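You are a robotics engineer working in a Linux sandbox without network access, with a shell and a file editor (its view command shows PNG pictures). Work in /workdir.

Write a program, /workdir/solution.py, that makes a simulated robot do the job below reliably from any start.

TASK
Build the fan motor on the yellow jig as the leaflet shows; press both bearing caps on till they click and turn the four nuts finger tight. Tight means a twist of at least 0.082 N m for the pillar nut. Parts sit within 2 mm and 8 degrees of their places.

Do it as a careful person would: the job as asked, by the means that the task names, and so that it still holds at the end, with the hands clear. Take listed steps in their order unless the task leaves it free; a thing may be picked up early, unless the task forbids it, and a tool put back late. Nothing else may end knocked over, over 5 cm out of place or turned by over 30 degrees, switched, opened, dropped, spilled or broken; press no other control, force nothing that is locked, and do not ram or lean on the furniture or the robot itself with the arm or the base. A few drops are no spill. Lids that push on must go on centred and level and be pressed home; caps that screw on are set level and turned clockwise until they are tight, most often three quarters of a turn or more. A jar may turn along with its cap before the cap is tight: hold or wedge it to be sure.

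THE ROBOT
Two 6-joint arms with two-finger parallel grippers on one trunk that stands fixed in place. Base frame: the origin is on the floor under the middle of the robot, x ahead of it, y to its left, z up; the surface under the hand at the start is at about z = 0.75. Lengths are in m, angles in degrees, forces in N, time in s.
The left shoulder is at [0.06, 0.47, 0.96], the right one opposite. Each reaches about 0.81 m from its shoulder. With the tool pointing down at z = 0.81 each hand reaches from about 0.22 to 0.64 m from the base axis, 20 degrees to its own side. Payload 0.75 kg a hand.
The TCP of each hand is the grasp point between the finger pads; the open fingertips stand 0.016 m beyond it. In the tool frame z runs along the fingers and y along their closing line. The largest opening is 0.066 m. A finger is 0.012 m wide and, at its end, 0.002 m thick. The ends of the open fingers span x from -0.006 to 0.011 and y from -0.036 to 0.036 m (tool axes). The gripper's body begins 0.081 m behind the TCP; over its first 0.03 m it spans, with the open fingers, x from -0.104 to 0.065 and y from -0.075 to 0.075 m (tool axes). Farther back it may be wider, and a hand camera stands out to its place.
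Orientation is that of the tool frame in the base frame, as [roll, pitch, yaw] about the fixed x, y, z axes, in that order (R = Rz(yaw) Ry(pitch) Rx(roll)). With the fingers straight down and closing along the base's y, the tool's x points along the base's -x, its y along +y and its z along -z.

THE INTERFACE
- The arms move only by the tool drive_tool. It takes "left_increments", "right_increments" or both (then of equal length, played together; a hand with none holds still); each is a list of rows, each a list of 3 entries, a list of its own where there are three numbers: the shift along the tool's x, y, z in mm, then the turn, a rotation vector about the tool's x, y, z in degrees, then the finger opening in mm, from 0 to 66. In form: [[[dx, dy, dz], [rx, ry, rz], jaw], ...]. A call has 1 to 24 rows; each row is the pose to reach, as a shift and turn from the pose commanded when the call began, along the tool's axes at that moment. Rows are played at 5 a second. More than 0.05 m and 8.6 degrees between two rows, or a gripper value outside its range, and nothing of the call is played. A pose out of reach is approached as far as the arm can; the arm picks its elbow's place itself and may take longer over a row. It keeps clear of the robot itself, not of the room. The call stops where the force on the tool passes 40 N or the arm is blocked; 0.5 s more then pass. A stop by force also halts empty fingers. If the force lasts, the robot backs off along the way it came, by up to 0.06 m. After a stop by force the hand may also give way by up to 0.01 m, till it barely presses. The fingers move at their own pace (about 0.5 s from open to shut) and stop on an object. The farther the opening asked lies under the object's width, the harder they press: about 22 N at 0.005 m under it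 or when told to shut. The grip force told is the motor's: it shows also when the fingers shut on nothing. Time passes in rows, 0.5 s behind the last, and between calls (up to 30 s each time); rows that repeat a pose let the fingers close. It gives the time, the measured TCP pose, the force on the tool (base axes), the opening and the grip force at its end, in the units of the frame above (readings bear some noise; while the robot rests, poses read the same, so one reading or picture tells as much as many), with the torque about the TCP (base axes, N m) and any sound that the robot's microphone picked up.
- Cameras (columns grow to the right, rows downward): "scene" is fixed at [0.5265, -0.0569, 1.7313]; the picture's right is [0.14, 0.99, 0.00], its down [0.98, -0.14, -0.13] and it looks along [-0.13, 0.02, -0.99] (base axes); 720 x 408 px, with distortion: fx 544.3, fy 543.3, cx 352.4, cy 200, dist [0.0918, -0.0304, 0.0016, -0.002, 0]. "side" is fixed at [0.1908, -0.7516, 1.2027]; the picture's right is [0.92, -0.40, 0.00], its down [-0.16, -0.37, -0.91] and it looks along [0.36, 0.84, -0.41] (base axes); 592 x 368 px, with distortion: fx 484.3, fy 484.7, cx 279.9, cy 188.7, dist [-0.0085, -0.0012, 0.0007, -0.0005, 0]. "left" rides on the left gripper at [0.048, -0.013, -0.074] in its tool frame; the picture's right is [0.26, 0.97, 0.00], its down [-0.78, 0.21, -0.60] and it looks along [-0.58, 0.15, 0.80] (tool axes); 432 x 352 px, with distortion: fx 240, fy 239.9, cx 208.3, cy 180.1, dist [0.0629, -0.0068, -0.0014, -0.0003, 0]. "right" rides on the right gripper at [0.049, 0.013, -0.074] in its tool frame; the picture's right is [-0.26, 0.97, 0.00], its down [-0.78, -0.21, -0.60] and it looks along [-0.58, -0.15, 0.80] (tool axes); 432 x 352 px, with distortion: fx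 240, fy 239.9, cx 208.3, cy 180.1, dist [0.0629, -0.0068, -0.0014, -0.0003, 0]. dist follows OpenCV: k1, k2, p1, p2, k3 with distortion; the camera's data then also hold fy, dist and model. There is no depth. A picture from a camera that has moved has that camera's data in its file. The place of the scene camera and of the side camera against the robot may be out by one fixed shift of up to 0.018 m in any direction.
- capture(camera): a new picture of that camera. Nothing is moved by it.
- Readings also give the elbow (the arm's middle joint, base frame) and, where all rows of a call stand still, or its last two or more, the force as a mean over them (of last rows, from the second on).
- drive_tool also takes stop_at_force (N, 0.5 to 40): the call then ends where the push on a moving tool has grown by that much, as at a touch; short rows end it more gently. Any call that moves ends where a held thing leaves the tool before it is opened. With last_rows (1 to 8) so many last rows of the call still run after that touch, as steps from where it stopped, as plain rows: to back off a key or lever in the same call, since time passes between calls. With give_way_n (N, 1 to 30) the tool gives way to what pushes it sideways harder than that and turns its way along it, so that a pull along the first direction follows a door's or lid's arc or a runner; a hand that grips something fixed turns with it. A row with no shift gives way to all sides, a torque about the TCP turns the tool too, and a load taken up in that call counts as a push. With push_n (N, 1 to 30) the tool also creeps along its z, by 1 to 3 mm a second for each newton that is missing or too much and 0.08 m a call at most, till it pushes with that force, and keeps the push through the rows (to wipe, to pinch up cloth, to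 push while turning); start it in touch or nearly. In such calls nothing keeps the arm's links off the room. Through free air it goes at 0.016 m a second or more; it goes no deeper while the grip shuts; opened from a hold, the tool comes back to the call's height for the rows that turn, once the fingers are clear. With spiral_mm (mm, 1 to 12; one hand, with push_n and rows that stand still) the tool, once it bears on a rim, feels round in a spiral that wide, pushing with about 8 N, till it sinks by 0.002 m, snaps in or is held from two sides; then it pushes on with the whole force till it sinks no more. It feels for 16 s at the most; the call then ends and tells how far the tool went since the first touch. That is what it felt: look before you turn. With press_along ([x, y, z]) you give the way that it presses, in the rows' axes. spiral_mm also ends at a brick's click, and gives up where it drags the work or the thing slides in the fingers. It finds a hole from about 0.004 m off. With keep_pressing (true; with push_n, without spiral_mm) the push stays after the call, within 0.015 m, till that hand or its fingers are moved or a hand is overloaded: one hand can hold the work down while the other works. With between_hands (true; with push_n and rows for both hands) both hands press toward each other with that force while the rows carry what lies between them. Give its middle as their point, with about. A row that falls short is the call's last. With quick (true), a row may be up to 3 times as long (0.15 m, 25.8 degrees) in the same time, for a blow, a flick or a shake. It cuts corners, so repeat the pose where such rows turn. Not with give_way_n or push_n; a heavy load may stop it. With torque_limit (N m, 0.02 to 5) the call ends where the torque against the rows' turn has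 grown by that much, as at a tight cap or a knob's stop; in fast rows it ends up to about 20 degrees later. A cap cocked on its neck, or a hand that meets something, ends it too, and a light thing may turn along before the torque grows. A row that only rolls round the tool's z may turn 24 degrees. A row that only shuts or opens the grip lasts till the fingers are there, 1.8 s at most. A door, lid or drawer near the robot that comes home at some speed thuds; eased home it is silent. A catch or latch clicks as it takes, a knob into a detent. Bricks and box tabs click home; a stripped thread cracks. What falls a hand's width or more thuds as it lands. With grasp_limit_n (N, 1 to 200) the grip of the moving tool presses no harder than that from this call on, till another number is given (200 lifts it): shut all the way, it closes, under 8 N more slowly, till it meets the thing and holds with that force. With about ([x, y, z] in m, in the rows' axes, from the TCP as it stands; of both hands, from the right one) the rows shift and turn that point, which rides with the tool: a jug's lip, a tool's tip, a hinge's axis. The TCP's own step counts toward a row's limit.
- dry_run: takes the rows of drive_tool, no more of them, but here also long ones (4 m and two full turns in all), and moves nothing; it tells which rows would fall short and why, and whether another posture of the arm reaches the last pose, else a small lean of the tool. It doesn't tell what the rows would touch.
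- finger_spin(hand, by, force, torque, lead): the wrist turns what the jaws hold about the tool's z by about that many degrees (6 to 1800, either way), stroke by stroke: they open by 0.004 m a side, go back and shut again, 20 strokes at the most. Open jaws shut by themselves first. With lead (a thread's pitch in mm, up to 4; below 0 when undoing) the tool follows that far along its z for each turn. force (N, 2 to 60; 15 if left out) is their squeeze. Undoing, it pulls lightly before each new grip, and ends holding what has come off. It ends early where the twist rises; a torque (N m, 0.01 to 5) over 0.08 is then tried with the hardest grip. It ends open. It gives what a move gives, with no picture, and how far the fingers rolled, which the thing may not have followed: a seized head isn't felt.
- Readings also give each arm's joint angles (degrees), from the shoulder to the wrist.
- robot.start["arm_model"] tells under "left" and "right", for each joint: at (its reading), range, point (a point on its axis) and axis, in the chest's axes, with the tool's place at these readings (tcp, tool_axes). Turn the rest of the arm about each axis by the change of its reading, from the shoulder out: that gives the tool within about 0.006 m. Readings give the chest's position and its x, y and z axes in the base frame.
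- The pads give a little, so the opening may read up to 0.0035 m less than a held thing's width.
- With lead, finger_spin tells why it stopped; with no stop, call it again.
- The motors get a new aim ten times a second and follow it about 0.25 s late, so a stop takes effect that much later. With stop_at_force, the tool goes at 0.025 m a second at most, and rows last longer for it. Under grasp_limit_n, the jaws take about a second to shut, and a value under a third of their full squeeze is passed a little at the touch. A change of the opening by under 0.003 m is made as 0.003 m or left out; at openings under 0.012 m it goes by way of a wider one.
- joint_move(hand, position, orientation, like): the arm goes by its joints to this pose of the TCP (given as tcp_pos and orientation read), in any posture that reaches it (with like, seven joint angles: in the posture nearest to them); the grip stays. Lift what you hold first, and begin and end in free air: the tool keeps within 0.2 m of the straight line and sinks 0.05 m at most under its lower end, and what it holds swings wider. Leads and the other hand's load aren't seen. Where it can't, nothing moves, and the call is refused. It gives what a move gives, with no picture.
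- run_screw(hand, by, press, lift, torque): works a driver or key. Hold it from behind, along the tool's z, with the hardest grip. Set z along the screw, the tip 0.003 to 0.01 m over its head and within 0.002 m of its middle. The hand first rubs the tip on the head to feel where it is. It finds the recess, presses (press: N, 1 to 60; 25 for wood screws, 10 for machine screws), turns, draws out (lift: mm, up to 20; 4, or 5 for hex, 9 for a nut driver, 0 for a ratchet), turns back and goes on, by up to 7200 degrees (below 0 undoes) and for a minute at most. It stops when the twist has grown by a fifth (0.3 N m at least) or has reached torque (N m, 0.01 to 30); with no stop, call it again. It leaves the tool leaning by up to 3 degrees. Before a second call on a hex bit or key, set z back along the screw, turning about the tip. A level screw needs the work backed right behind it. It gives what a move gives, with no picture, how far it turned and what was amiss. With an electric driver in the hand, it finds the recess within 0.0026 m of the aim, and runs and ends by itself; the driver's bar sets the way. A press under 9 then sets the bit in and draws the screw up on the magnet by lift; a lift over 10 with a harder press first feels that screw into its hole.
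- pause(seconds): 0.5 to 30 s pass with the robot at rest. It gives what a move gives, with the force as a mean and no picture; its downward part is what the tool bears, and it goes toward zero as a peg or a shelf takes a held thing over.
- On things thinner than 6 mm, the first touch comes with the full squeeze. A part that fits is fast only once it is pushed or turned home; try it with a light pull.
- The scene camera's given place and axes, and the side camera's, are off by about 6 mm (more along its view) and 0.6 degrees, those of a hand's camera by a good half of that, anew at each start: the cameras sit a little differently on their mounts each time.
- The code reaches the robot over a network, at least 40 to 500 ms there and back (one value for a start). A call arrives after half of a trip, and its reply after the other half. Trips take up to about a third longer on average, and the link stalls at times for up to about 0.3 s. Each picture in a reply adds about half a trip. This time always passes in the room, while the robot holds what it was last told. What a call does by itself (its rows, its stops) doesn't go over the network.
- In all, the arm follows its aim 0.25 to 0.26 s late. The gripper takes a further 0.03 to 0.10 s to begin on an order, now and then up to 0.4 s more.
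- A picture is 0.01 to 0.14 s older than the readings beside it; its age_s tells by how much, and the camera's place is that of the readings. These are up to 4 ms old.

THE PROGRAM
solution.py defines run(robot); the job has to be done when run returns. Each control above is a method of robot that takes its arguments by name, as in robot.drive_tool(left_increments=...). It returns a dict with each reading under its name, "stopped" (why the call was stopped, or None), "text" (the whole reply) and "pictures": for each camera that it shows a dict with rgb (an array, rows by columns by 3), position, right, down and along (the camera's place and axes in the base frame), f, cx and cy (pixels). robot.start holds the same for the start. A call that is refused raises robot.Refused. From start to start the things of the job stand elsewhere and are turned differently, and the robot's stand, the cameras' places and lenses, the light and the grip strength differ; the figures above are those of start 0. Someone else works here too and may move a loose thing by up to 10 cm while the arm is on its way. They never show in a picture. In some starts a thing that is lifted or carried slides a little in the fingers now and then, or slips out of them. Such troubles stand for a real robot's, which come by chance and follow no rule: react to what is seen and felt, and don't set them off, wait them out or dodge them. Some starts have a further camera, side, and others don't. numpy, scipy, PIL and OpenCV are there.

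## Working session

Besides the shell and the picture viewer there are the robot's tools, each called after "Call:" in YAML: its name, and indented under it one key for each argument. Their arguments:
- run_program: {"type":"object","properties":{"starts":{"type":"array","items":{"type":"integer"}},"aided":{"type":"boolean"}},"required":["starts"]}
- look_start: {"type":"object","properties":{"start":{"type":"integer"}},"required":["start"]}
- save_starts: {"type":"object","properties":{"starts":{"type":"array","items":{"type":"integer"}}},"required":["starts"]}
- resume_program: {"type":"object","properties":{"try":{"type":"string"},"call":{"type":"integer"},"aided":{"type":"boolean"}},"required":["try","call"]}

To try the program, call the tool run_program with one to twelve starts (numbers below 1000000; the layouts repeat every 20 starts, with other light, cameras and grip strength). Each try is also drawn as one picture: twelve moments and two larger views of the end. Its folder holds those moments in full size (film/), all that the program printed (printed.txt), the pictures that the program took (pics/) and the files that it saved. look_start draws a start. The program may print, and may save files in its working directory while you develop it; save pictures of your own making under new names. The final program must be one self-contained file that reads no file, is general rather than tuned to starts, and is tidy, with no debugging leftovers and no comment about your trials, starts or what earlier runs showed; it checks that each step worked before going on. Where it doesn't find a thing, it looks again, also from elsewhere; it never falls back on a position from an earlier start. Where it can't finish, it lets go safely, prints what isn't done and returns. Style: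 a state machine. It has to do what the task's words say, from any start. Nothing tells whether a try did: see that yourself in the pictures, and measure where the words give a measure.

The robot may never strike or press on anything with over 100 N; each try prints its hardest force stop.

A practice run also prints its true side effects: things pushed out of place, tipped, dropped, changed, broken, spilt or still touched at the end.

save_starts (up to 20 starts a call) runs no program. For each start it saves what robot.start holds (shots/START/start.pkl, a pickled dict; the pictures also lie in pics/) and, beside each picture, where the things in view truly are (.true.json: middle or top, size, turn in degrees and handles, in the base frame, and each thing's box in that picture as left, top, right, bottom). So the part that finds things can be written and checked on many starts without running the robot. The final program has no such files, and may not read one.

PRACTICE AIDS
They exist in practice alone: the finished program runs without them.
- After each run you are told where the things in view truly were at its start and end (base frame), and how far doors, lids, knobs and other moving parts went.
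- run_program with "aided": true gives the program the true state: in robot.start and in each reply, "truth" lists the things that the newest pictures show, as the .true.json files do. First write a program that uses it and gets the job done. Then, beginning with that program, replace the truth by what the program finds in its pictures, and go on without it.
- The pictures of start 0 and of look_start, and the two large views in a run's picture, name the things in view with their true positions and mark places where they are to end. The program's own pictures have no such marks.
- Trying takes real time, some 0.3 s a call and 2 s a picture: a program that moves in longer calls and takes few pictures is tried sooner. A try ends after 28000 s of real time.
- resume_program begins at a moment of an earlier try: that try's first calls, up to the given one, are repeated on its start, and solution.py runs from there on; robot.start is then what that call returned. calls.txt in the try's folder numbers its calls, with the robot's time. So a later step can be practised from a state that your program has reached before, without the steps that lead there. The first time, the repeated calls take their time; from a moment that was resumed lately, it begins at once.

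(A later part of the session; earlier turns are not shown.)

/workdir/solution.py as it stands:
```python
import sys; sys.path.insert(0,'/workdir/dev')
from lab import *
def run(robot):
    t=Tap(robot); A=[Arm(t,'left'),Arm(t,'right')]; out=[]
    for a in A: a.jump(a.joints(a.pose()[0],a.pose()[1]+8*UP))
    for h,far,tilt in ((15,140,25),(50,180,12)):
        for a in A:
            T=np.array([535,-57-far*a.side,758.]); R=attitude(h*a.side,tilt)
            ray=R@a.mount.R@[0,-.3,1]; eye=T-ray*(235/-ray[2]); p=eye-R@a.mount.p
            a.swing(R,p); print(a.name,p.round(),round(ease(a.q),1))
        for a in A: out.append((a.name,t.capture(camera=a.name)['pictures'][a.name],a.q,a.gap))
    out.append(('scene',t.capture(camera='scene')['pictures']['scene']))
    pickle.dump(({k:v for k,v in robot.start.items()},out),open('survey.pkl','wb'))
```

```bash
    def let_go(self, arm, jaw):
        """Open a hand on what it has set down."""
        arm.load.parent = Frame(*arm.pose())
        arm.load.move_to(None)
        heavy, arm.load, arm.weight = arm.weight > 1, None, 0.
        if heavy:
            arm.follow([arm.goal])
        arm.grip(min(jaw, OPEN), grasp_limit_n=200)


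class Job(Hands):
    """The state machine that builds the motor. Each state's method returns the next state."""

    def __init__(self, robot):
        super().__init__(robot)
        self.state, self.done, self.troubles, self.plan = State.SURVEY, 0, 0, None

    def run(self):
        while self.state:
            self.state = self.advance()

    def advance(self):
        try:
            return getattr(self, self.state.name.lower())()
        except (Trouble, self.robot.Refused) as trouble:
            print(f'{self.state.name.lower()}, step {self.done + 1}: {trouble}')
            self.troubles += 1
            if self.state is State.FINISH:
                return None
            return State.RECOVER if self.troubles < 8 else State.FINISH

    @property
    def step(self):
        return STEPS[self.done]

    def axis(self, guide, height):
        """The point, at a height over the mat, on the line along which a guide takes the step's part."""
        R, p = self.guide(guide).world()
        p = p + R @ [*self.step.at, 0]
        return p + R[:, 2] * (self.bench.jig.p[2] + height - p[2]) / R[2, 2]

    def guide(self, name):
        return [b for b in self.bench.built if b.name == name][-1]

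    def seat(self, height):
        return self.axis(self.step.stages[-1][0], height)

    def carrying(self, point, yaw=None):
        """The tool's pose that holds the part upright at a point."""
        R = upright(self.plan.part, self.plan.give, bearing(self.bench.jig.R[:, 0]) if yaw is None else yaw)
        return R, point - R @ self.plan.part.p

    def held_at(self, point=np.zeros(3)):
        """Where a point of the held part is, by the arm's readings."""
        R, p = self.plan.arm.pose()
        return R @ (self.plan.part.R @ point + self.plan.part.p) + p

    def held_height(self):
        return self.held_at()[2] - self.bench.jig.p[2]

    def holds(self, arm):
        return -4.5 < arm.gap - self.step.width < 2

    def look_round(self, across, heading, tilt, ahead=0):
        """Bring each hand's camera over its own side of the mat."""
        mat = self.bench.mat
        reach = np.abs(mat.R[1, :2]) @ self.bench.mat_half
        for arm in self.arms:
            self.travel(arm, *vantage(arm, mat.p + [ahead, -arm.side * across * reach, 0], heading * arm.side, tilt), OPEN)

    def survey(self):
        """Find the jig, the mat and the parts."""
        for arm in self.arms:
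            arm.halt()
        guesses = []
        for camera in self.robot.start['pictures']:
            if not guesses:
                pic = self.robot.capture(camera=camera)['pictures'][camera]
                guesses = guess_jig(View(pic, Frame(camera_axes(pic), np.array(pic['position']) * 1000)))
        require(guesses, 'no camera shows the jig')
        self.bench = bench = Bench(guesses[0])
        for aside, heading in ((140, 15), (90, 30), (30, 45)):
            for arm in self.arms:
                self.travel(arm, *vantage(arm, bench.jig.p + [15, -arm.side * aside, 0], heading * arm.side, 25), OPEN)
            views = bench.anchor([arm.look() for arm in self.arms])
            if len(views) == 2:
                break
        require(len(views) == 2, 'the hands do not see the jig')
        for view in views:
            view.arm.learn(view)
        bench.outline(views)
        bench.discover(views, [name for name in bench.missing() if KINDS[name].radius > 10])
        self.look_round(.59, 50, 12)
        views += self.see(self.arms)
        bench.adjust(views)
        bench.forget(views, .55)
        bench.complete(views)
        bench.adjust(views)
        bench.outline(views)
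        bench.stands = [Body(ARMATURE_BLOCK, p=np.r_[b.p[:2], bench.jig.p[2]]) for b in bench.loose('armature')]
        return State.CHOOSE

    def find(self):
        """Look for the step's part from one place after another."""
        for place in ((.46, 15, 25), (.59, 50, 12), (.25, 30, 15), (.75, 0, 10), (.4, 20, 5, -60), (.45, 35, 20, 50)):
            self.look_round(*place)
            views = self.see(self.arms)
            self.bench.forget(views, .2)
            self.bench.complete(views)
            if self.bench.loose(self.step.name):
                return State.CHOOSE
        raise Trouble(f'no {self.step.name} is to be seen')

    def weigh_up(self, arm, part, spot=None):
        """The best way for an arm to take a part to its seat, or to a spot on the table."""
        step, bench, plans = self.step, self.bench, []
        bodies = bench.obstacles(part)
        for tilt in step.tilts:
            taking, take = best_heading(arm, step, part.p, bearing(part.R[:, 0]), tilt, [step.width + 12], bodies, (0, 25, 50))
            if spot is not None:
                giving, give = best_heading(arm, step, spot, 0, tilt, [step.width + 6], bodies, (0, 25, 50))
            elif step.name == 'nut':
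                span, give = widest_stroke(arm, step, self.seat(step.rest), tilt, bodies)
                giving = .2 + span / 300 if span else -1
            else:
                giving, give = best_heading(arm, step, self.seat(step.low + 3), bearing(bench.jig.R[:, 0]), tilt,
                                            [step.width, step.width + 5], bodies, (0, 10, 25, 45, 65))
            plans.append(Plan(min(taking, giving) - .08 * len(plans), arm, part, tilt, take, give, spot))
            if plans[-1].score > .6:
                break
        return max(plans, key=lambda plan: plan.score)

    def table_spot(self):
        """A free place on the table before the mat, which both arms reach."""
        bench, kind = self.bench, KINDS[self.step.name]
        places = [np.array([x, y]) for x in np.arange(500, 280, -4.) for y in (0, 40, -40, 80, -80)]
        places = [xy for xy in places if bench.off_mat(xy) > 56
                  and all(np.linalg.norm(b.p[:2] - xy) > 80 for b in bench.loose() if b is not self.plan.part)]
        xy = min(places, key=lambda xy: np.linalg.norm(xy - [500, 0]) + abs(xy[1]))
        return np.r_[xy, bench.floor(xy) + FOOT.get(self.step.name, 0)]

    def choose(self):
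        """Decide which part to take with which arm; where neither reaches both it and its seat, it is handed over."""
        parts = self.bench.loose(self.step.name)
        if not parts:
            return State.FIND
        pairs = sorted(product(self.arms, parts),
                       key=lambda pair: (pair[0].name != self.step.hand, np.linalg.norm(pair[1].p - pair[0].shoulder)))
        plans = []
        for arm, part in pairs:
            plans.append(self.weigh_up(arm, part))
            if plans[-1].score > .1:
                break
        self.plan = max(plans, key=lambda plan: plan.score)
        if self.plan.score < -.1:
            spot = self.table_spot()
            self.plan = max((self.weigh_up(arm, part, spot) for arm, part in pairs
                             if np.linalg.norm(part.p - spot) > 30), key=lambda plan: plan.score, default=self.plan)
        require(self.plan.score > -.3, f'the {self.step.name} is out of reach')
        return State.PICK

    def post_watcher(self):
        """Put the free hand where it sees the part go on."""
        step, plan = self.step, self.plan
        heights = [entry for _, entry, _ in step.stages[::-1]]
        parts = [Body(plan.part.shape, p=self.seat(z), name=step.name) for z in heights]
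        worker = [grasp_pose(step, self.seat(z), plan.give, plan.tilt) for z in heights + [step.low, 125, 160]]
        worker.append((worker[0][0], worker[0][1] + 25 * UP - 70 * worker[0][0][:, 2]))
        self.watch(self.other(plan.arm), parts, worker)

    def pick(self):
        """Grip the part and lift it."""
        step, plan, bench = self.step, self.plan, self.bench
        arm, part, kind = plan.arm, plan.part, KINDS[step.name]
        R, p = grasp_pose(step, part.p, plan.take, plan.tilt)
        self.travel(arm, R, p + 25 * UP, min(step.width + 13, OPEN))
        views = self.see([arm], part.loosen((2, 2, .3), (.01, .01, 5 if kind.period else .01)))
        if credit(views, part, bench.things) < .35:
            print(f'the {step.name} is not where it was')
            bench.things.remove(part)
            bench.discover(views, [step.name])
            require(bench.loose(step.name), f'no {step.name} is in sight')
            return State.CHOOSE
        heading = plan.take + (wrap(bearing(part.R[:, 0]) - plan.take, kind.period) if kind.period else 0)
        miss = arm.settle(*grasp_pose(step, part.p, heading, plan.tilt), *((1.2, 1.2) if kind.weight else (.8, .7)))
        require(miss[2] < 3, f'the fingers do not get down to the {step.name}')
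        arm.grip(0, grasp_limit_n=2 if step.name == 'felt' else 200)
        require(self.holds(arm), f'the fingers have not shut on the {step.name}')
        part.move_to(Frame(*arm.pose()))
        part.p[1] = 0
        arm.load, arm.weight, arm.goal = part, kind.weight, arm.q
        self.lift(arm, 50 if step.name == 'armature' else 30)
        self.track([arm])
        return State.FIT if plan.spot is None else State.HAND_OVER

    def track(self, arms, *loose):
        """See how the held part sits in the fingers."""
        arm, part = self.plan.arm, self.plan.part
        R, p = part.R, part.p
        for shift, turn in ((1, 3.5), (4, 12)):
            require(self.holds(arm), f'the {part.name} has left the fingers')
            part.R, part.p = R, p
            views = self.see(arms, part.loosen((shift, .35 * shift, shift), (turn / 2, turn, turn / 2)), *loose)
            if resemblance(views, part, self.bench.things)[0] > .42:
                return
            loose = ()
        raise Trouble(f'the {part.name} is not seen in the fingers')

    def set_down(self, spot):
        """Stand the held part on a spot and let go of it."""
        arm, part = self.plan.arm, self.plan.part
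        self.travel(arm, *self.carrying(spot + 12 * UP, 0))
        self.track([arm])
        arm.go(*self.carrying(spot - 3 * UP, 0), pace=3)
        self.let_go(arm, self.step.width + 12)
        part.R = Rz(bearing(part.R[:, 0]))
        self.back_off(arm)
        self.see([arm], part.loosen((2, 2, 1.5), (.01, .01, 3)))

    def hand_over(self):
        """Leave the part where the other arm reaches it."""
        self.set_down(self.plan.spot)
        return State.CHOOSE

    def enter(self, guide, entry, tolerance):
        """Centre the held part over a guide and start it on."""
        arm, part, step = self.plan.arm, self.plan.part, self.step
        nose = min(part.shape.slabs[:, 5].min(), 0) * UP
        low = max(entry - 7, step.low)
        on = max(entry - 3, step.rest + 2.5, low + 3.5)
        for attempt in range(3):
            for _ in range(3):
                arm.settle(*self.carrying(self.axis(guide, entry + 4)), tolerance, 1.5, part.R @ nose + part.p)
                self.track(self.arms, *self.loosened(guide))
                if np.hypot(*(self.held_at(nose) - self.axis(guide, entry))[:2]) < tolerance + .2:
                    break
            arm.sink(max(self.held_height() - low, 1))
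            if self.held_height() > on:
                self.wiggle(self.axis(guide, low))
            if self.held_height() <= on:
                return
            arm.go(*self.carrying(self.axis(guide, entry + 10)), pace=5)
        raise Trouble(f'the {step.name} does not go on')

    def loosened(self, guide):
        """The guide, freed for a fit as far as it has play."""
        body = self.guide(guide)
        if guide == 'armature':
            return [body.loosen((.3, .3, .3), (.7, .7, .01))]
        return [body.loosen((.4, .4, .2), .01)] if guide == 'bush' else []

    def wiggle(self, point):
        """Feel round a point with the held part."""
        R, p = self.carrying(point)
        arm = self.plan.arm
        arm.follow([arm.joints(R, p + Rz(a) @ [r, 0, 0]) for r in (1, 1.6, 2.2) for a in np.arange(7) * 360 / 7]
                   + [arm.joints(R, p)])

    def fit(self):
        """Bring the held part over its seat and lower it all the way."""
        arm, step = self.plan.arm, self.step
        guide, entry, _ = step.stages[0]
        self.post_watcher()
        self.travel(arm, *self.carrying(self.axis(guide, entry + 17)))
        self.track(self.arms, *self.loosened(guide))
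        self.clicks = arm.clicks
        for stage in step.stages:
            self.enter(*stage)
        if step.name == 'nut':
            return State.TIGHTEN
        if step.low < step.stages[-1][1] - 7:
            arm.go(*self.carrying(self.seat(step.low)), pace=6)
        if self.held_height() > step.low + 5.5:
            self.wiggle(self.seat(step.low))
        self.let_go(arm, step.width + (8 if KINDS[step.name].weight else 5))
        self.back_off(arm)
        return State.CHECK

    def check(self):
        """See that the part sits in its place."""
        step, part, bench = self.step, self.plan.part, self.bench
        seat, square = self.seat(step.rest), KINDS[step.name].period == 90
        part.R, part.p = bench.jig.R.copy(), seat.copy()
        views = self.see(self.arms, part.loosen((1.2, 1.2, 2), (2.5, 2.5, 2 if square else .01)))
        off = part.p - seat
        require(resemblance(views, part, bench.things)[0] > .4, f'the {step.name} is not seen in its place')
        require(np.hypot(*off[:2]) < 2.5 and abs(off[2]) < 2.5 and slant(part.R) < 8, f'the {step.name} is not seated')
        if step.name != 'armature':
            part.R = Rz(bearing(part.R[:, 0]))
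        bench.built.append(part)
        return State.PRESS if step.name == 'cap' else State.NEXT

    def press(self):
        """Press the cap with the fingertips, harder and harder, till it clicks."""
        arm, cap = self.plan.arm, self.plan.part
        R = attitude(self.plan.give, self.plan.tilt)
        p = cap.p + cap.shape.slabs[0, 6] * UP - R @ [10.9, 0, TIP]
        self.travel(arm, R, p + 15 * UP, 18)
        self.see(self.arms, cap.loosen((.5, .5, .5), .01))
        p = cap.p + cap.shape.slabs[0, 6] * UP - R @ [10.9, 0, TIP]
        arm.settle(R, p + 4 * UP, .8, 1.5)
        arm.sink(4)
        aim, give = arm.aim, -np.degrees(arm.forward(arm.q)[2][2]) / 1000 / PRESS_STIFFNESS
        for force in (6, 11, 16, 21, 26, 31):
            arm.drive([aim + give * (force - 2.5), aim + give * force])
            if (arm.clicks > self.clicks and force > 10) or arm.force[2] > 32:
                break
        arm.drive([aim + give * force / 2, aim])
        self.back_off(arm)
        require(arm.clicks > self.clicks, 'the cap has not clicked')
        self.see(self.arms, cap.loosen((.5, .5, 1), .01))
        return State.NEXT

    def stroke(self, arm, tilt, first, span, height, readings=1):
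        """Shut the fingers on the nut, turn it clockwise, and go back open. Returns the greatest twist that was read."""
        step, twists = self.step, []
        headings = np.linspace(first, first - span, int(span / 7.2) + 2)
        arc = [arm.joints(*grasp_pose(step, self.seat(height - 1.5), h, tilt)) for h in headings]
        shut = [arm.goal] * (0 if arm.load else 4)
        for piece in np.array_split(np.arange(1, len(arc)), min(readings, len(arc) - 1)):
            arm.follow(shut + [arc[k] for k in piece], 0)
            twists.append(arm.torque[2])
            shut = []
        require(self.holds(arm), 'the fingers have not shut on the nut')
        if arm.load:
            self.let_go(arm, step.width + 8)
        back = [arm.joints(*grasp_pose(step, self.seat(height), h, tilt)) for h in headings[-2::-1]]
        arm.follow([arm.goal] * 3 + back, step.width + 8)
        return max(twists)

    def nut_height(self, arm, height):
        """See how far down its rod the nut is."""
        nut, bench = self.plan.part, self.bench
        arm.jump(arm.goal)
        bench.things.remove(nut)
        view, = self.see([arm])
        found = try_out(view, 'nut', self.seat(height), bench.things, (.2, .2, 1.5))
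        nut.R, nut.p = found.R, found.p
        bench.things.append(nut)
        require(credit([view], nut, bench.things) > .35, 'the nut is not seen on its rod')
        return nut.p[2] - bench.jig.p[2]

    def tighten(self):
        """Run the nut down by strokes about its rod, till it stands still and the fingers slip over its corners."""
        step, plan, bench = self.step, self.plan, self.bench
        seat, bodies = self.seat(step.rest), bench.obstacles(plan.part)
        arm, tilt = plan.arm, plan.tilt
        if arm.load:
            span = widest_stroke(arm, step, seat, tilt, bodies)[0]
            height = self.held_height()
            self.make_room(arm, [grasp_pose(step, seat, plan.give - turn, tilt) for turn in range(0, span + 1, 10)])
            for _ in range(int(100 / max(span, 20)) + 1):
                self.stroke(arm, tilt, plan.give, max(span, 20), height)
            height = self.nut_height(arm, height)
        else:
            height = plan.part.p[2] - bench.jig.p[2]
        (span, first), arm, tilt = max(((widest_stroke(a, step, seat, t, bodies), a, t) for a in self.arms for t in step.tilts),
                                       key=lambda c: c[0][0] + 12 * (c[1] is plan.arm) + 6 * (c[2] == plan.tilt))
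        self.make_room(arm, [grasp_pose(step, seat, first - turn, tilt) for turn in range(0, span + 1, 10)])
        R, p = grasp_pose(step, self.seat(height), first, tilt)
        if np.linalg.norm(to_rv(R @ arm.pose()[0].T)) > 4:
            self.travel(arm, R, p + 22 * UP, step.width + 8)
            self.see([arm])
            arm.settle(*grasp_pose(step, self.seat(height), first, tilt), 1, 1.5)
        strokes, running = int(np.ceil(300 / span)), []
        for _ in range(16):
            twists = [self.stroke(arm, tilt, first, span, max(height - k * span / 360 * THREAD_PITCH, step.rest))
                      for k in range(strokes)]
            before, height = height, self.nut_height(arm, max(height - .6, step.rest))
            if height < step.rest + 1 and before - height < .3:
                break
            running += twists
        require(height < step.rest + 1, 'the nut does not run down')
        free = np.median(running[:-strokes] or [.04])
        for k in range(6):
            twist = self.stroke(arm, tilt, first - 5 * (k % 3), min(span - 5 * (k % 3), 65), height, readings=9) - free
            if k and twist > FINGER_TIGHT + .02:
                break
        self.nut_height(arm, height)
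        self.back_off(arm)
        print(f'nut tight at {twist:.2f} N m')
        bench.built.append(plan.part)
        return State.NEXT

    def next(self):
        print(f'step {self.done + 1} is done: {self.step.name}')
        self.done, self.troubles = self.done + 1, 0
        return State.CHOOSE if self.done < len(STEPS) else State.FINISH

    def recover(self):
        return State.FINISH

    def finish(self):
        """Let go, draw both hands back and tell what isn't done."""
        print('not done:', ', '.join(step.name for step in STEPS[self.done:]) or 'nothing')
        for arm in self.arms:
            if self.bench and not arm.load:
                self.withdraw(arm)


def run(robot):
    Job(robot).run()
E
python - <<'E'
s=open('/workdir/src/c_arm.py').read()
s=s.replace("""        u, _, v = np.linalg.svd(np.c_[pic['right'], pic['down'], pic['along']])
        R = u @ v @ rv(CAMERA_MOUNT[self.name][0]).T
""","""        R = camera_axes(pic) @ rv(CAMERA_MOUNT[self.name][0]).T
""").replace("STIFFNESS = np.array([.75, 4.6, 4., 1.36, .65, .18])\n","STIFFNESS = np.array([.75, 4.6, 4., 1.36, .65, .18])\nPRESS_STIFFNESS = np.array([1.5, 4.3, 4.2, 1.4, 1.2, 1.])\n")
open('/workdir/src/c_arm.py','w').write(s)
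s=open('/workdir/src/b_vis.py').read()
s=s.replace('''def unhidden(''','''def camera_axes(pic):
    u, _, v = np.linalg.svd(np.c_[pic['right'], pic['down'], pic['along']])
    return u @ v


def unhidden(''')
open('/workdir/src/b_vis.py','w').write(s)
s=open('/workdir/src/d_parts.py').read()
s+="FOOT = {'stator': 8.}\n"
open('/workdir/src/d_parts.py','w').write(s)
E
python build.py; python -c "
import sys; sys.path.insert(0,'dev'); import core"
```

```text
(no output)
```

```bash
cd /workdir; wc -l src/*.py; cat build.py
```

```text
   55 src/a_geo.py
  399 src/b_vis.py
  301 src/c_arm.py
   58 src/d_parts.py
  119 src/e_plan.py
  193 src/f_map.py
  545 src/g_job.py
 1670 total
import glob,sys
src='\n\n'.join(open(f).read().strip('\n')+'\n' for f in sorted(glob.glob('/workdir/src/*.py')))
open('/workdir/dev/core.py','w').write(src)
if len(sys.argv)>1: open('/workdir/solution.py','w').write(src)
```

```bash
cd /workdir; cat src/a_geo.py src/b_vis.py
```

```text
from enum import Enum, auto
from itertools import product
from typing import NamedTuple

import cv2
import numpy as np
from scipy.spatial import ConvexHull, cKDTree
from scipy.spatial.transform import Rotation as Rot

UP = np.array([0., 0., 1.])


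def unit(v):
    return v / np.maximum(np.linalg.norm(v, axis=-1, keepdims=True), 1e-12)


def rv(v):
    """The rotation matrix of a rotation vector in degrees."""
    return cv2.Rodrigues(np.radians(np.asarray(v, float)))[0]


def to_rv(R):
    return Rot.from_matrix(R).as_rotvec(degrees=True)


def Ry(a):
    c, s = np.cos(np.radians(a)), np.sin(np.radians(a))
    return np.array([[c, 0, s], [0, 1, 0], [-s, 0, c]])


def Rz(a):
    c, s = np.cos(np.radians(a)), np.sin(np.radians(a))
    return np.array([[c, -s, 0], [s, c, 0], [0, 0, 1]])


def wrap(a, period=360):
    return (a + period / 2) % period - period / 2


def bearing(v):
    return np.degrees(np.arctan2(v[1], v[0]))


def slant(R):
    """How many degrees a frame's z leans from the vertical."""
    return np.degrees(np.arccos(np.clip(R[2, 2], -1, 1)))


def attitude(heading, tilt):
    """The tool's axes with its closing line level and its fingers pointing down and, by tilt, along heading."""
    return Rz(heading) @ Ry(180 - tilt)


def corners(k):
    return [(k, k), (-k, k), (-k, -k), (k, -k)]
class Frame:
    """A rigid frame (mm). It may ride on a parent; with a prior, a fit may move it."""

    def __init__(self, R=None, p=(0, 0, 0), parent=None):
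        self.R = np.eye(3) if R is None else np.array(R, float)
        self.p = np.array(p, float)
        self.parent = parent
        self.prior = None
        self.cov = None

    def world(self):
        if self.parent is None:
            return self.R, self.p
        R, p = self.parent.world()
        return R @ self.R, R @ self.p + p

    def chain(self):
        return [self] + (self.parent.chain() if self.parent else [])

    def loosen(self, shift, turn, lever=(0, 0, 0)):
        """Let a fit move the frame: spreads in mm and degrees, along the parent's axes, about a point."""
        sigma = np.r_[np.broadcast_to(shift, 3), np.radians(np.broadcast_to(turn, 3))]
        A = np.eye(6)
        A[:3, 3:] = np.cross(lever, np.eye(3)).T
        return self.believe(A @ np.diag(np.maximum(sigma, 1e-5) ** 2) @ A.T)

    def believe(self, cov):
        self.prior = (self.R.copy(), self.p.copy(), np.linalg.inv(cov))
        return self

    def fix(self):
        self.prior = None
        return self

    def nudge(self, d):
        self.p = self.p + d[:3]
        self.R = Rot.from_rotvec(d[3:]).as_matrix() @ self.R

    def offset(self):
        R, p, _ = self.prior
        return np.r_[self.p - p, Rot.from_matrix(self.R @ R.T).as_rotvec()]

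    def move_to(self, parent):
        R, p = self.world()
        A, b = parent.world() if parent else (np.eye(3), np.zeros(3))
        self.R, self.p, self.parent = A.T @ R, A.T @ (p - b), parent
        return self


class Shape:
    """What a camera can see of a solid: its rims, the outlines of its round walls, and what it hides."""

    def __init__(self, step=1.5):
        self.step = step
        self.points, self.tangents = np.zeros((0, 3)), np.zeros((0, 3))
        self.walls, self.slabs = np.zeros((0, 5)), np.zeros((0, 7))
        self.hulls = []

    def _count(self, length):
        return max(2, int(round(length / self.step)))

    def line(self, a, b, n=None):
        a, b = np.array(a, float), np.array(b, float)
        n = n or self._count(np.linalg.norm(b - a))
        t = (np.arange(n)[:, None] + .5) / n
        self.points = np.r_[self.points, a + t * (b - a)]
        self.tangents = np.r_[self.tangents, np.tile((b - a) / n, (n, 1))]
        return self

    def ring(self, r, z, at=(0, 0), arc=(0, 360)):
        span = np.radians(arc[1] - arc[0])
        n = self._count(r * span)
        a = np.radians(arc[0]) + span * (np.arange(n) + .5) / n
        c, s = np.cos(a), np.sin(a)
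        self.points = np.r_[self.points, np.c_[at[0] + r * c, at[1] + r * s, z + 0 * a]]
        self.tangents = np.r_[self.tangents, np.c_[-s, c, 0 * a] * r * span / n]
        return self

    def square(self, half, corner, z):
        k = half - corner
        for turn in (0, 90, 180, 270):
            A = Rz(turn)
            self.line(A @ [half, -k, z], A @ [half, k, z])
            if corner > 1:
                self.ring(corner, z, (A @ [k, k, 0])[:2], (turn, turn + 90))
        return self

    def wall(self, r, z0, z1, at=(0, 0)):
        n = self._count(z1 - z0)
        z = z0 + (z1 - z0) * (np.arange(n) + .5) / n
        self.walls = np.r_[self.walls, [[at[0], at[1], h, r, (z1 - z0) / n] for h in z]]
        return self

    def slab(self, half, z0, z1, corner=None, hole=0., at=(0, 0)):
        self.slabs = np.r_[self.slabs, [[at[0], at[1], half, half if corner is None else corner, hole, z0, z1]]]
        return self

    def tube(self, r, z0, z1, hole=0., at=(0, 0)):
        self.ring(r, z0, at).ring(r, z1, at).wall(r, z0, z1, at).slab(r, z0, z1, hole=hole, at=at)
        return self.ring(hole, z1, at) if hole else self

    def block(self, half, corner, z0, z1, hole=0., foot=True):
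        self.square(half, corner, z1).slab(half, z0, z1, corner, hole)
        if foot:
            self.square(half, corner, z0)
        for at in corners(half - corner):
            self.wall(corner, z0, z1, at)
        return self

    def hull(self, points):
        self.hulls.append(np.unique(ConvexHull(points).equations.round(6), axis=0))
        return self

    def edges(self, eye):
        """Edge points and tangents, with the walls' outlines as seen from the eye."""
        w = self.walls
        if not len(w):
            return self.points, self.tangents
        d = eye[:2] - w[:, :2]
        a = np.arctan2(d[:, 1], d[:, 0])
        b = np.arccos(np.minimum(w[:, 3] / np.maximum(np.hypot(*d.T), 1e-6), 1))
        a, w = np.r_[a + b, a - b], np.r_[w, w]
        P = w[:, :3] + w[:, 3:4] * np.c_[np.cos(a), np.sin(a), 0 * a]
        return np.r_[self.points, P], np.r_[self.tangents, w[:, 4:5] * UP]

    def hides(self, P, eye):
        """Which of these points the solid hides from the eye."""
        D = eye - P
        D[np.abs(D) < 1e-6] = 1e-6
        hidden = np.zeros(len(P), bool)
        if len(self.slabs):
            s = self.slabs[:, None, :]
            ta, tb = (s[..., 5] + .15 - P[:, 2]) / D[:, 2], (s[..., 6] - .15 - P[:, 2]) / D[:, 2]
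            ox, oy = P[:, 0] - s[..., 0], P[:, 1] - s[..., 1]
            dd = D[:, 0] ** 2 + D[:, 1] ** 2
            mid = -(ox * D[:, 0] + oy * D[:, 1]) / dd
            outer = (s[..., 2] - s[..., 3]) * 1.4143 + s[..., 3]
            chord = np.sqrt(np.maximum(mid ** 2 + (outer ** 2 - ox ** 2 - oy ** 2) / dd, 0))
            t0 = np.maximum(np.maximum(np.minimum(ta, tb), mid - chord), 0)
            t1 = np.minimum(np.minimum(np.maximum(ta, tb), mid + chord), 1)
            k, i = np.nonzero(t1 > t0)
            t = t0[k, i, None] + (t1 - t0)[k, i, None] * np.linspace(0, 1, 11)
            x, y = ox[k, i, None] + t * D[i, :1], oy[k, i, None] + t * D[i, 1:2]
            half, corner, hole = self.slabs[k, 2:5].T[..., None]
            qx, qy = np.abs(x) - half + corner, np.abs(y) - half + corner
            depth = corner - np.hypot(np.maximum(qx, 0), np.maximum(qy, 0)) - np.minimum(np.maximum(qx, qy), 0)
            hidden[i[((depth > .12) & ((np.hypot(x, y) > hole + .12) | (hole == 0))).any(1)]] = True
        for planes in self.hulls:
            out, rate = P @ planes[:, :3].T + planes[:, 3], D @ planes[:, :3].T
            t = -out / np.where(np.abs(rate) < 1e-9, 1e-9, rate)
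            hidden |= np.where(rate < 0, t, 0).max(1, initial=0) < np.where(rate >= 0, t, 1).min(1, initial=1)
        return hidden

    def distance(self, P):
        """How far each of these points lies outside the solid's slabs."""
        s = self.slabs[:, None, :]
        x, y = P[:, 0] - s[..., 0], P[:, 1] - s[..., 1]
        qx, qy = np.abs(x) - s[..., 2] + s[..., 3], np.abs(y) - s[..., 2] + s[..., 3]
        out = np.hypot(np.maximum(qx, 0), np.maximum(qy, 0)) + np.minimum(np.maximum(qx, qy), 0) - s[..., 3]
        out = np.maximum(out, np.where(s[..., 4] > 0, s[..., 4] - np.hypot(x, y), -99))
        over = np.maximum(s[..., 5] - P[:, 2], P[:, 2] - s[..., 6])
        return (np.hypot(np.maximum(out, 0), np.maximum(over, 0)) + np.minimum(np.maximum(out, over), 0)).min(0, initial=99)


class Body(Frame):
    def __init__(self, shape, R=None, p=(0, 0, 0), parent=None, name=''):
        super().__init__(R, p, parent)
        self.shape, self.name = shape, name


def camera_axes(pic):
    u, _, v = np.linalg.svd(np.c_[pic['right'], pic['down'], pic['along']])
    return u @ v


def unhidden(X, eye, bodies):
    """Which of these points none of the bodies hides from the eye."""
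    seen = np.ones(len(X), bool)
    for b in bodies:
        R, p = b.world()
        if seen.any():
            seen[seen] = ~b.shape.hides((X[seen] - p) @ R, (eye - p) @ R)
    return seen


class View:
    """A picture, its lens and the frame of its camera."""

    def __init__(self, pic, frame, screens=()):
        self.rgb = pic['rgb']
        self.frame, self.screens = frame, list(screens)
        self.focal = np.array([pic['f'], pic.get('fy', pic['f'])])
        self.centre = np.array([pic['cx'], pic['cy']])
        self.dist = np.array(pic.get('dist', np.zeros(5)), float)
        self.size = np.array(self.rgb.shape[1::-1])
        img = cv2.GaussianBlur(self.rgb.astype(np.float32), (0, 0), .6)
        self.img = img
        level = cv2.GaussianBlur(img.mean(2), (0, 0), 2.)[..., None] + 25
        slopes = []
        for dx, dy in ((1, 0), (0, 1)):
            g = cv2.Scharr(img, cv2.CV_32F, dx, dy) / 32
            shade = (g * img).sum(2, keepdims=True) / ((img * img).sum(2, keepdims=True) + 1) * img
            slopes.append((shade + 2.5 * (g - shade)) / level)
        self.gx, self.gy = slopes

    def local(self, X):
        R, p = self.frame.world()
        return (X - p) @ R

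    def pixels(self, C):
        xy = C[..., :2] / np.maximum(C[..., 2:], 1e-3)
        xy = np.clip(xy, -2, 2)
        x, y = xy[..., 0], xy[..., 1]
        k1, k2, p1, p2, k3 = self.dist
        r2 = x * x + y * y
        rr = np.minimum(r2, 1.6)
        k = 1 + rr * (k1 + rr * (k2 + rr * k3))
        return np.stack([x * k + 2 * p1 * x * y + p2 * (r2 + 2 * x * x),
                         y * k + p1 * (r2 + 2 * y * y) + 2 * p2 * x * y], -1) * self.focal + self.centre

    def project(self, X):
        return self.pixels(self.local(np.asarray(X, float)))

    def inside(self, uv, margin=2):
        return ((uv > margin) & (uv < self.size - 1 - margin)).all(-1)

    def rays(self, uv):
        K = np.array([[self.focal[0], 0, self.centre[0]], [0, self.focal[1], self.centre[1]], [0, 0, 1]])
        xy = cv2.undistortPoints(np.asarray(uv, float).reshape(-1, 1, 2), K, self.dist)[:, 0]
        return unit(np.c_[xy, np.ones(len(xy))] @ self.frame.world()[0].T)

    @staticmethod
    def sample(img, uv):
        flat = np.ascontiguousarray(uv, np.float32).reshape(-1, uv.shape[-2] if uv.ndim > 2 else 1, 2)
        out = [cv2.remap(img, flat[k:k + 30000], None, cv2.INTER_LINEAR) for k in range(0, len(flat), 30000)]
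        return np.concatenate(out).reshape(uv.shape[:-1] + img.shape[2:])

    def strength(self, uv, n):
        """How clear an edge with normal n is at these pixels."""
        gx, gy = self.sample(self.gx, uv), self.sample(self.gy, uv)
        nx, ny = n[..., :1].astype(np.float32), n[..., 1:].astype(np.float32)
        across, along = gx * nx + gy * ny, gy * nx - gx * ny
        return np.sqrt((across * across).sum(-1)) - .8 * np.sqrt((along * along).sum(-1))

    def clear(self, X, bodies):
        return unhidden(X, self.frame.world()[1], list(bodies) + [s for s in self.screens if s not in bodies])


class Edges:
    """The edge points of some bodies that a view shows, and where the picture has them."""

    def __init__(self, view, bodies, others=()):
        self.view, self.bodies = view, bodies
        eye = view.frame.world()[1]
        P, X, T, who = [], [], [], []
        for k, b in enumerate(bodies):
            R, p = b.world()
            a, t = b.shape.edges((eye - p) @ R)
            P.append(a), X.append(a @ R.T + p), T.append(t @ R.T), who.append(np.full(len(a), k))
        P, X, T, who = map(np.concatenate, (P, X, T, who))
        C = view.local(X)
        uv = view.pixels(C)
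        keep = (C[:, 2] > 15) & view.inside(uv, 3)
        keep[keep] = view.clear(X[keep], list(bodies) + [b for b in others if b not in bodies])
        self.index = np.nonzero(keep)[0]
        self.P, self.who, self.uv = P[keep], who[keep], uv[keep]
        t = view.project(X[keep] + T[keep] * .5) - view.project(X[keep] - T[keep] * .5)
        self.share = np.minimum(np.linalg.norm(t, axis=1) / 3, 1.3)
        self.normal = unit(t) @ [[0, 1], [-1, 0]]
        self.target, self.weight = self.uv, np.zeros(len(self.uv))

    def seek(self, span):
        """Look along each normal, up to span pixels, for the edge."""
        if not len(self.uv):
            return self
        s = np.arange(-np.ceil(span) - .5, np.ceil(span) + 1, .5)
        at = self.uv[:, None] + s[:, None] * self.normal[:, None]
        m = self.view.strength(at, self.normal[:, None])
        a, b, c = m[:, :-2], m[:, 1:-1], m[:, 2:]
        clarity = np.maximum(b, 0) ** 2 / (b * b + .05 ** 2)
        score = np.where((b >= a) & (b > c), clarity * np.sqrt(np.abs(b)) * np.exp(-(s[1:-1] / span) ** 2 * 1.5), 0)
        k, i = score.argmax(1), np.arange(len(m))
        fine = .25 * (a[i, k] - c[i, k]) / np.minimum(a[i, k] - 2 * b[i, k] + c[i, k], -1e-9)
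        self.target = self.uv + (s[1:-1][k] + np.clip(fine, -.3, .3))[:, None] * self.normal
        self.weight = np.where(score[i, k] > 0, clarity[i, k], 0) * self.share
        return self

    def points(self):
        X = np.empty_like(self.P)
        for k, b in enumerate(self.bodies):
            R, p = b.world()
            X[self.who == k] = self.P[self.who == k] @ R.T + p
        return X

    def misses(self, X=None):
        return ((self.view.project(self.points() if X is None else X) - self.target) * self.normal).sum(1)

    def signs(self, frame):
        """1 where a frame carries the edge point, -1 where it carries the camera, 0 where both or neither."""
        return np.array([frame in b.chain() for b in self.bodies], float)[self.who] - (frame in self.view.frame.chain())

    def rows(self, free):
        """The misses in pixels and their slopes against the free frames."""
        X = self.points()
        C = self.view.local(X)
        n = self.normal * self.view.focal / C[:, 2:]
        g = np.c_[n, -(n * C[:, :2]).sum(1) / C[:, 2]] @ self.view.frame.world()[0].T
        J = np.zeros((len(X), 6 * len(free)))
        for j, f in enumerate(free):
            sign = self.signs(f)
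            i = np.nonzero(sign)[0]
            A = f.parent.world()[0] if f.parent else np.eye(3)
            J[i, 6 * j:6 * j + 6] = sign[i, None] * np.c_[g[i] @ A, np.cross(X[i] - f.world()[1], g[i]) @ A]
        return self.misses(X), J

    def agreement(self, body=None, within=.9):
        """The share of the expected edges that the picture shows, and their length in pixels."""
        i = np.ones(len(self.who), bool) if body is None else self.who == self.bodies.index(body)
        total = self.share[i].sum()
        return (self.weight * (np.abs(self.misses()) < within))[i].sum() / max(total, 1e-6), 3 * total


def fit(sightings, free, others=(), spans=(5, 3, 2, 1.5)):
    """Move the free frames till the bodies' edges lie on those in the pictures. sightings: (view, bodies)."""
    for span in spans:
        found = [Edges(view, bodies, others).seek(span) for view, bodies in sightings]
        for scale in (span * .6, span * .4, span * .3):
            H, g = np.zeros((6 * len(free),) * 2), np.zeros(6 * len(free))
            for e in found:
                r, J = e.rows(free)
                w = e.weight / (1 + (r / scale) ** 2) ** 2 / max(scale, .8) ** 2
                H += J.T @ (J * w[:, None])
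                g += J.T @ (w * r)
            for j, f in enumerate(free):
                k = slice(6 * j, 6 * j + 6)
                H[k, k] += f.prior[2]
                g[k] += f.prior[2] @ f.offset()
            cov = np.linalg.inv(H)
            step = -cov @ g
            for j, f in enumerate(free):
                k = slice(6 * j, 6 * j + 6)
                f.nudge(step[k])
                f.cov = cov[k, k]
    return found


BINS = 8


def nearest_edges(view):
    """For each direction of an edge's normal and each pixel: the nearest pixel with such an edge."""
    if not hasattr(view, 'nearest'):
        xx, yy, xy = (view.gx ** 2).sum(2), (view.gy ** 2).sum(2), (view.gx * view.gy).sum(2)
        angle = .5 * np.arctan2(2 * xy, xx - yy)
        size = np.sqrt(np.hypot(xx - yy, 2 * xy)) * 4000
        ridge = cv2.Canny((size * np.cos(angle)).astype(np.int16), (size * np.sin(angle)).astype(np.int16),
                          110, 200, L2gradient=True) > 0
        view.nearest = np.zeros((BINS, *angle.shape, 2), np.int16)
        for k in range(BINS):
            on = ridge & (np.abs(np.cos(angle - k * np.pi / BINS)) > np.cos(.85 * np.pi / BINS))
            on[0, 0] = True
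            label = cv2.distanceTransformWithLabels((~on).astype(np.uint8), cv2.DIST_L2, 3,
                                                    labelType=cv2.DIST_LABEL_PIXEL)[1]
            view.nearest[k] = np.argwhere(on)[:, ::-1][label - 1]
    return view.nearest


def search(sightings, frame, others=(), tries=200, spread=1.):
    """Try many poses of a frame within its prior, draw each toward the pictures' edges and keep the best."""
    sets = []
    for view, bodies in sightings:
        e = Edges(view, bodies, others)
        sign = e.signs(frame)
        share = e.share * (sign != 0)
        if share.sum() > 3:
            i = np.unique(np.searchsorted(np.cumsum(share), np.linspace(.001, .999, 320) * share.sum()))
            bins = np.round(np.arctan2(*e.normal[i].T[::-1]) / np.pi * BINS).astype(int) % BINS
            sets.append((view, e.points()[i], sign[i[0]], e.rows([frame])[1][i], e.normal[i], bins, share.sum() / len(i)))
    info, now, origin = frame.prior[2], frame.offset(), frame.world()[1]
    axes = frame.parent.world()[0] if frame.parent else np.eye(3)
    D = np.random.default_rng(0).standard_normal((tries, 6)) @ np.linalg.cholesky(np.linalg.inv(info)).T * spread - now
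    D[0] = 0
    for scale in (14, 10, 7, 5, 4, 4, 3, 2.5, 2, 1.5, 1.5) if sets else ():
        H, g = np.tile(info, (len(D), 1, 1)), (D + now) @ info
        score = -.5 * (g * (D + now)).sum(1)
        shift, turn = D[:, None, :3] @ axes.T, Rot.from_rotvec(D[:, 3:] @ axes.T).as_matrix()
        for view, X, sign, J, normal, bins, share in sets:
            moved = (X - origin) @ turn.transpose(0, 2, 1) + shift if sign > 0 else (X - origin - shift) @ turn
            at = view.project(moved + origin)
            x, y = np.moveaxis(np.clip(np.round(at), 0, view.size - 1).astype(int), 2, 0)
            miss = at - nearest_edges(view)[bins, y, x]
            near = share / (1 + (miss ** 2).sum(2) / scale ** 2) ** 2
            H += (near @ (J[:, :, None] * J[:, None]).reshape(-1, 36)).reshape(-1, 6, 6) / scale ** 2
            g += (near * (miss * normal).sum(2)) @ J / scale ** 2
            score += near.sum(1)
        D -= np.linalg.solve(H, g[..., None])[..., 0]
        if scale <= 4:
            D = D[np.argsort(-score)[:len(D) // 2 + 1]]
    frame.nudge(D[0])
```

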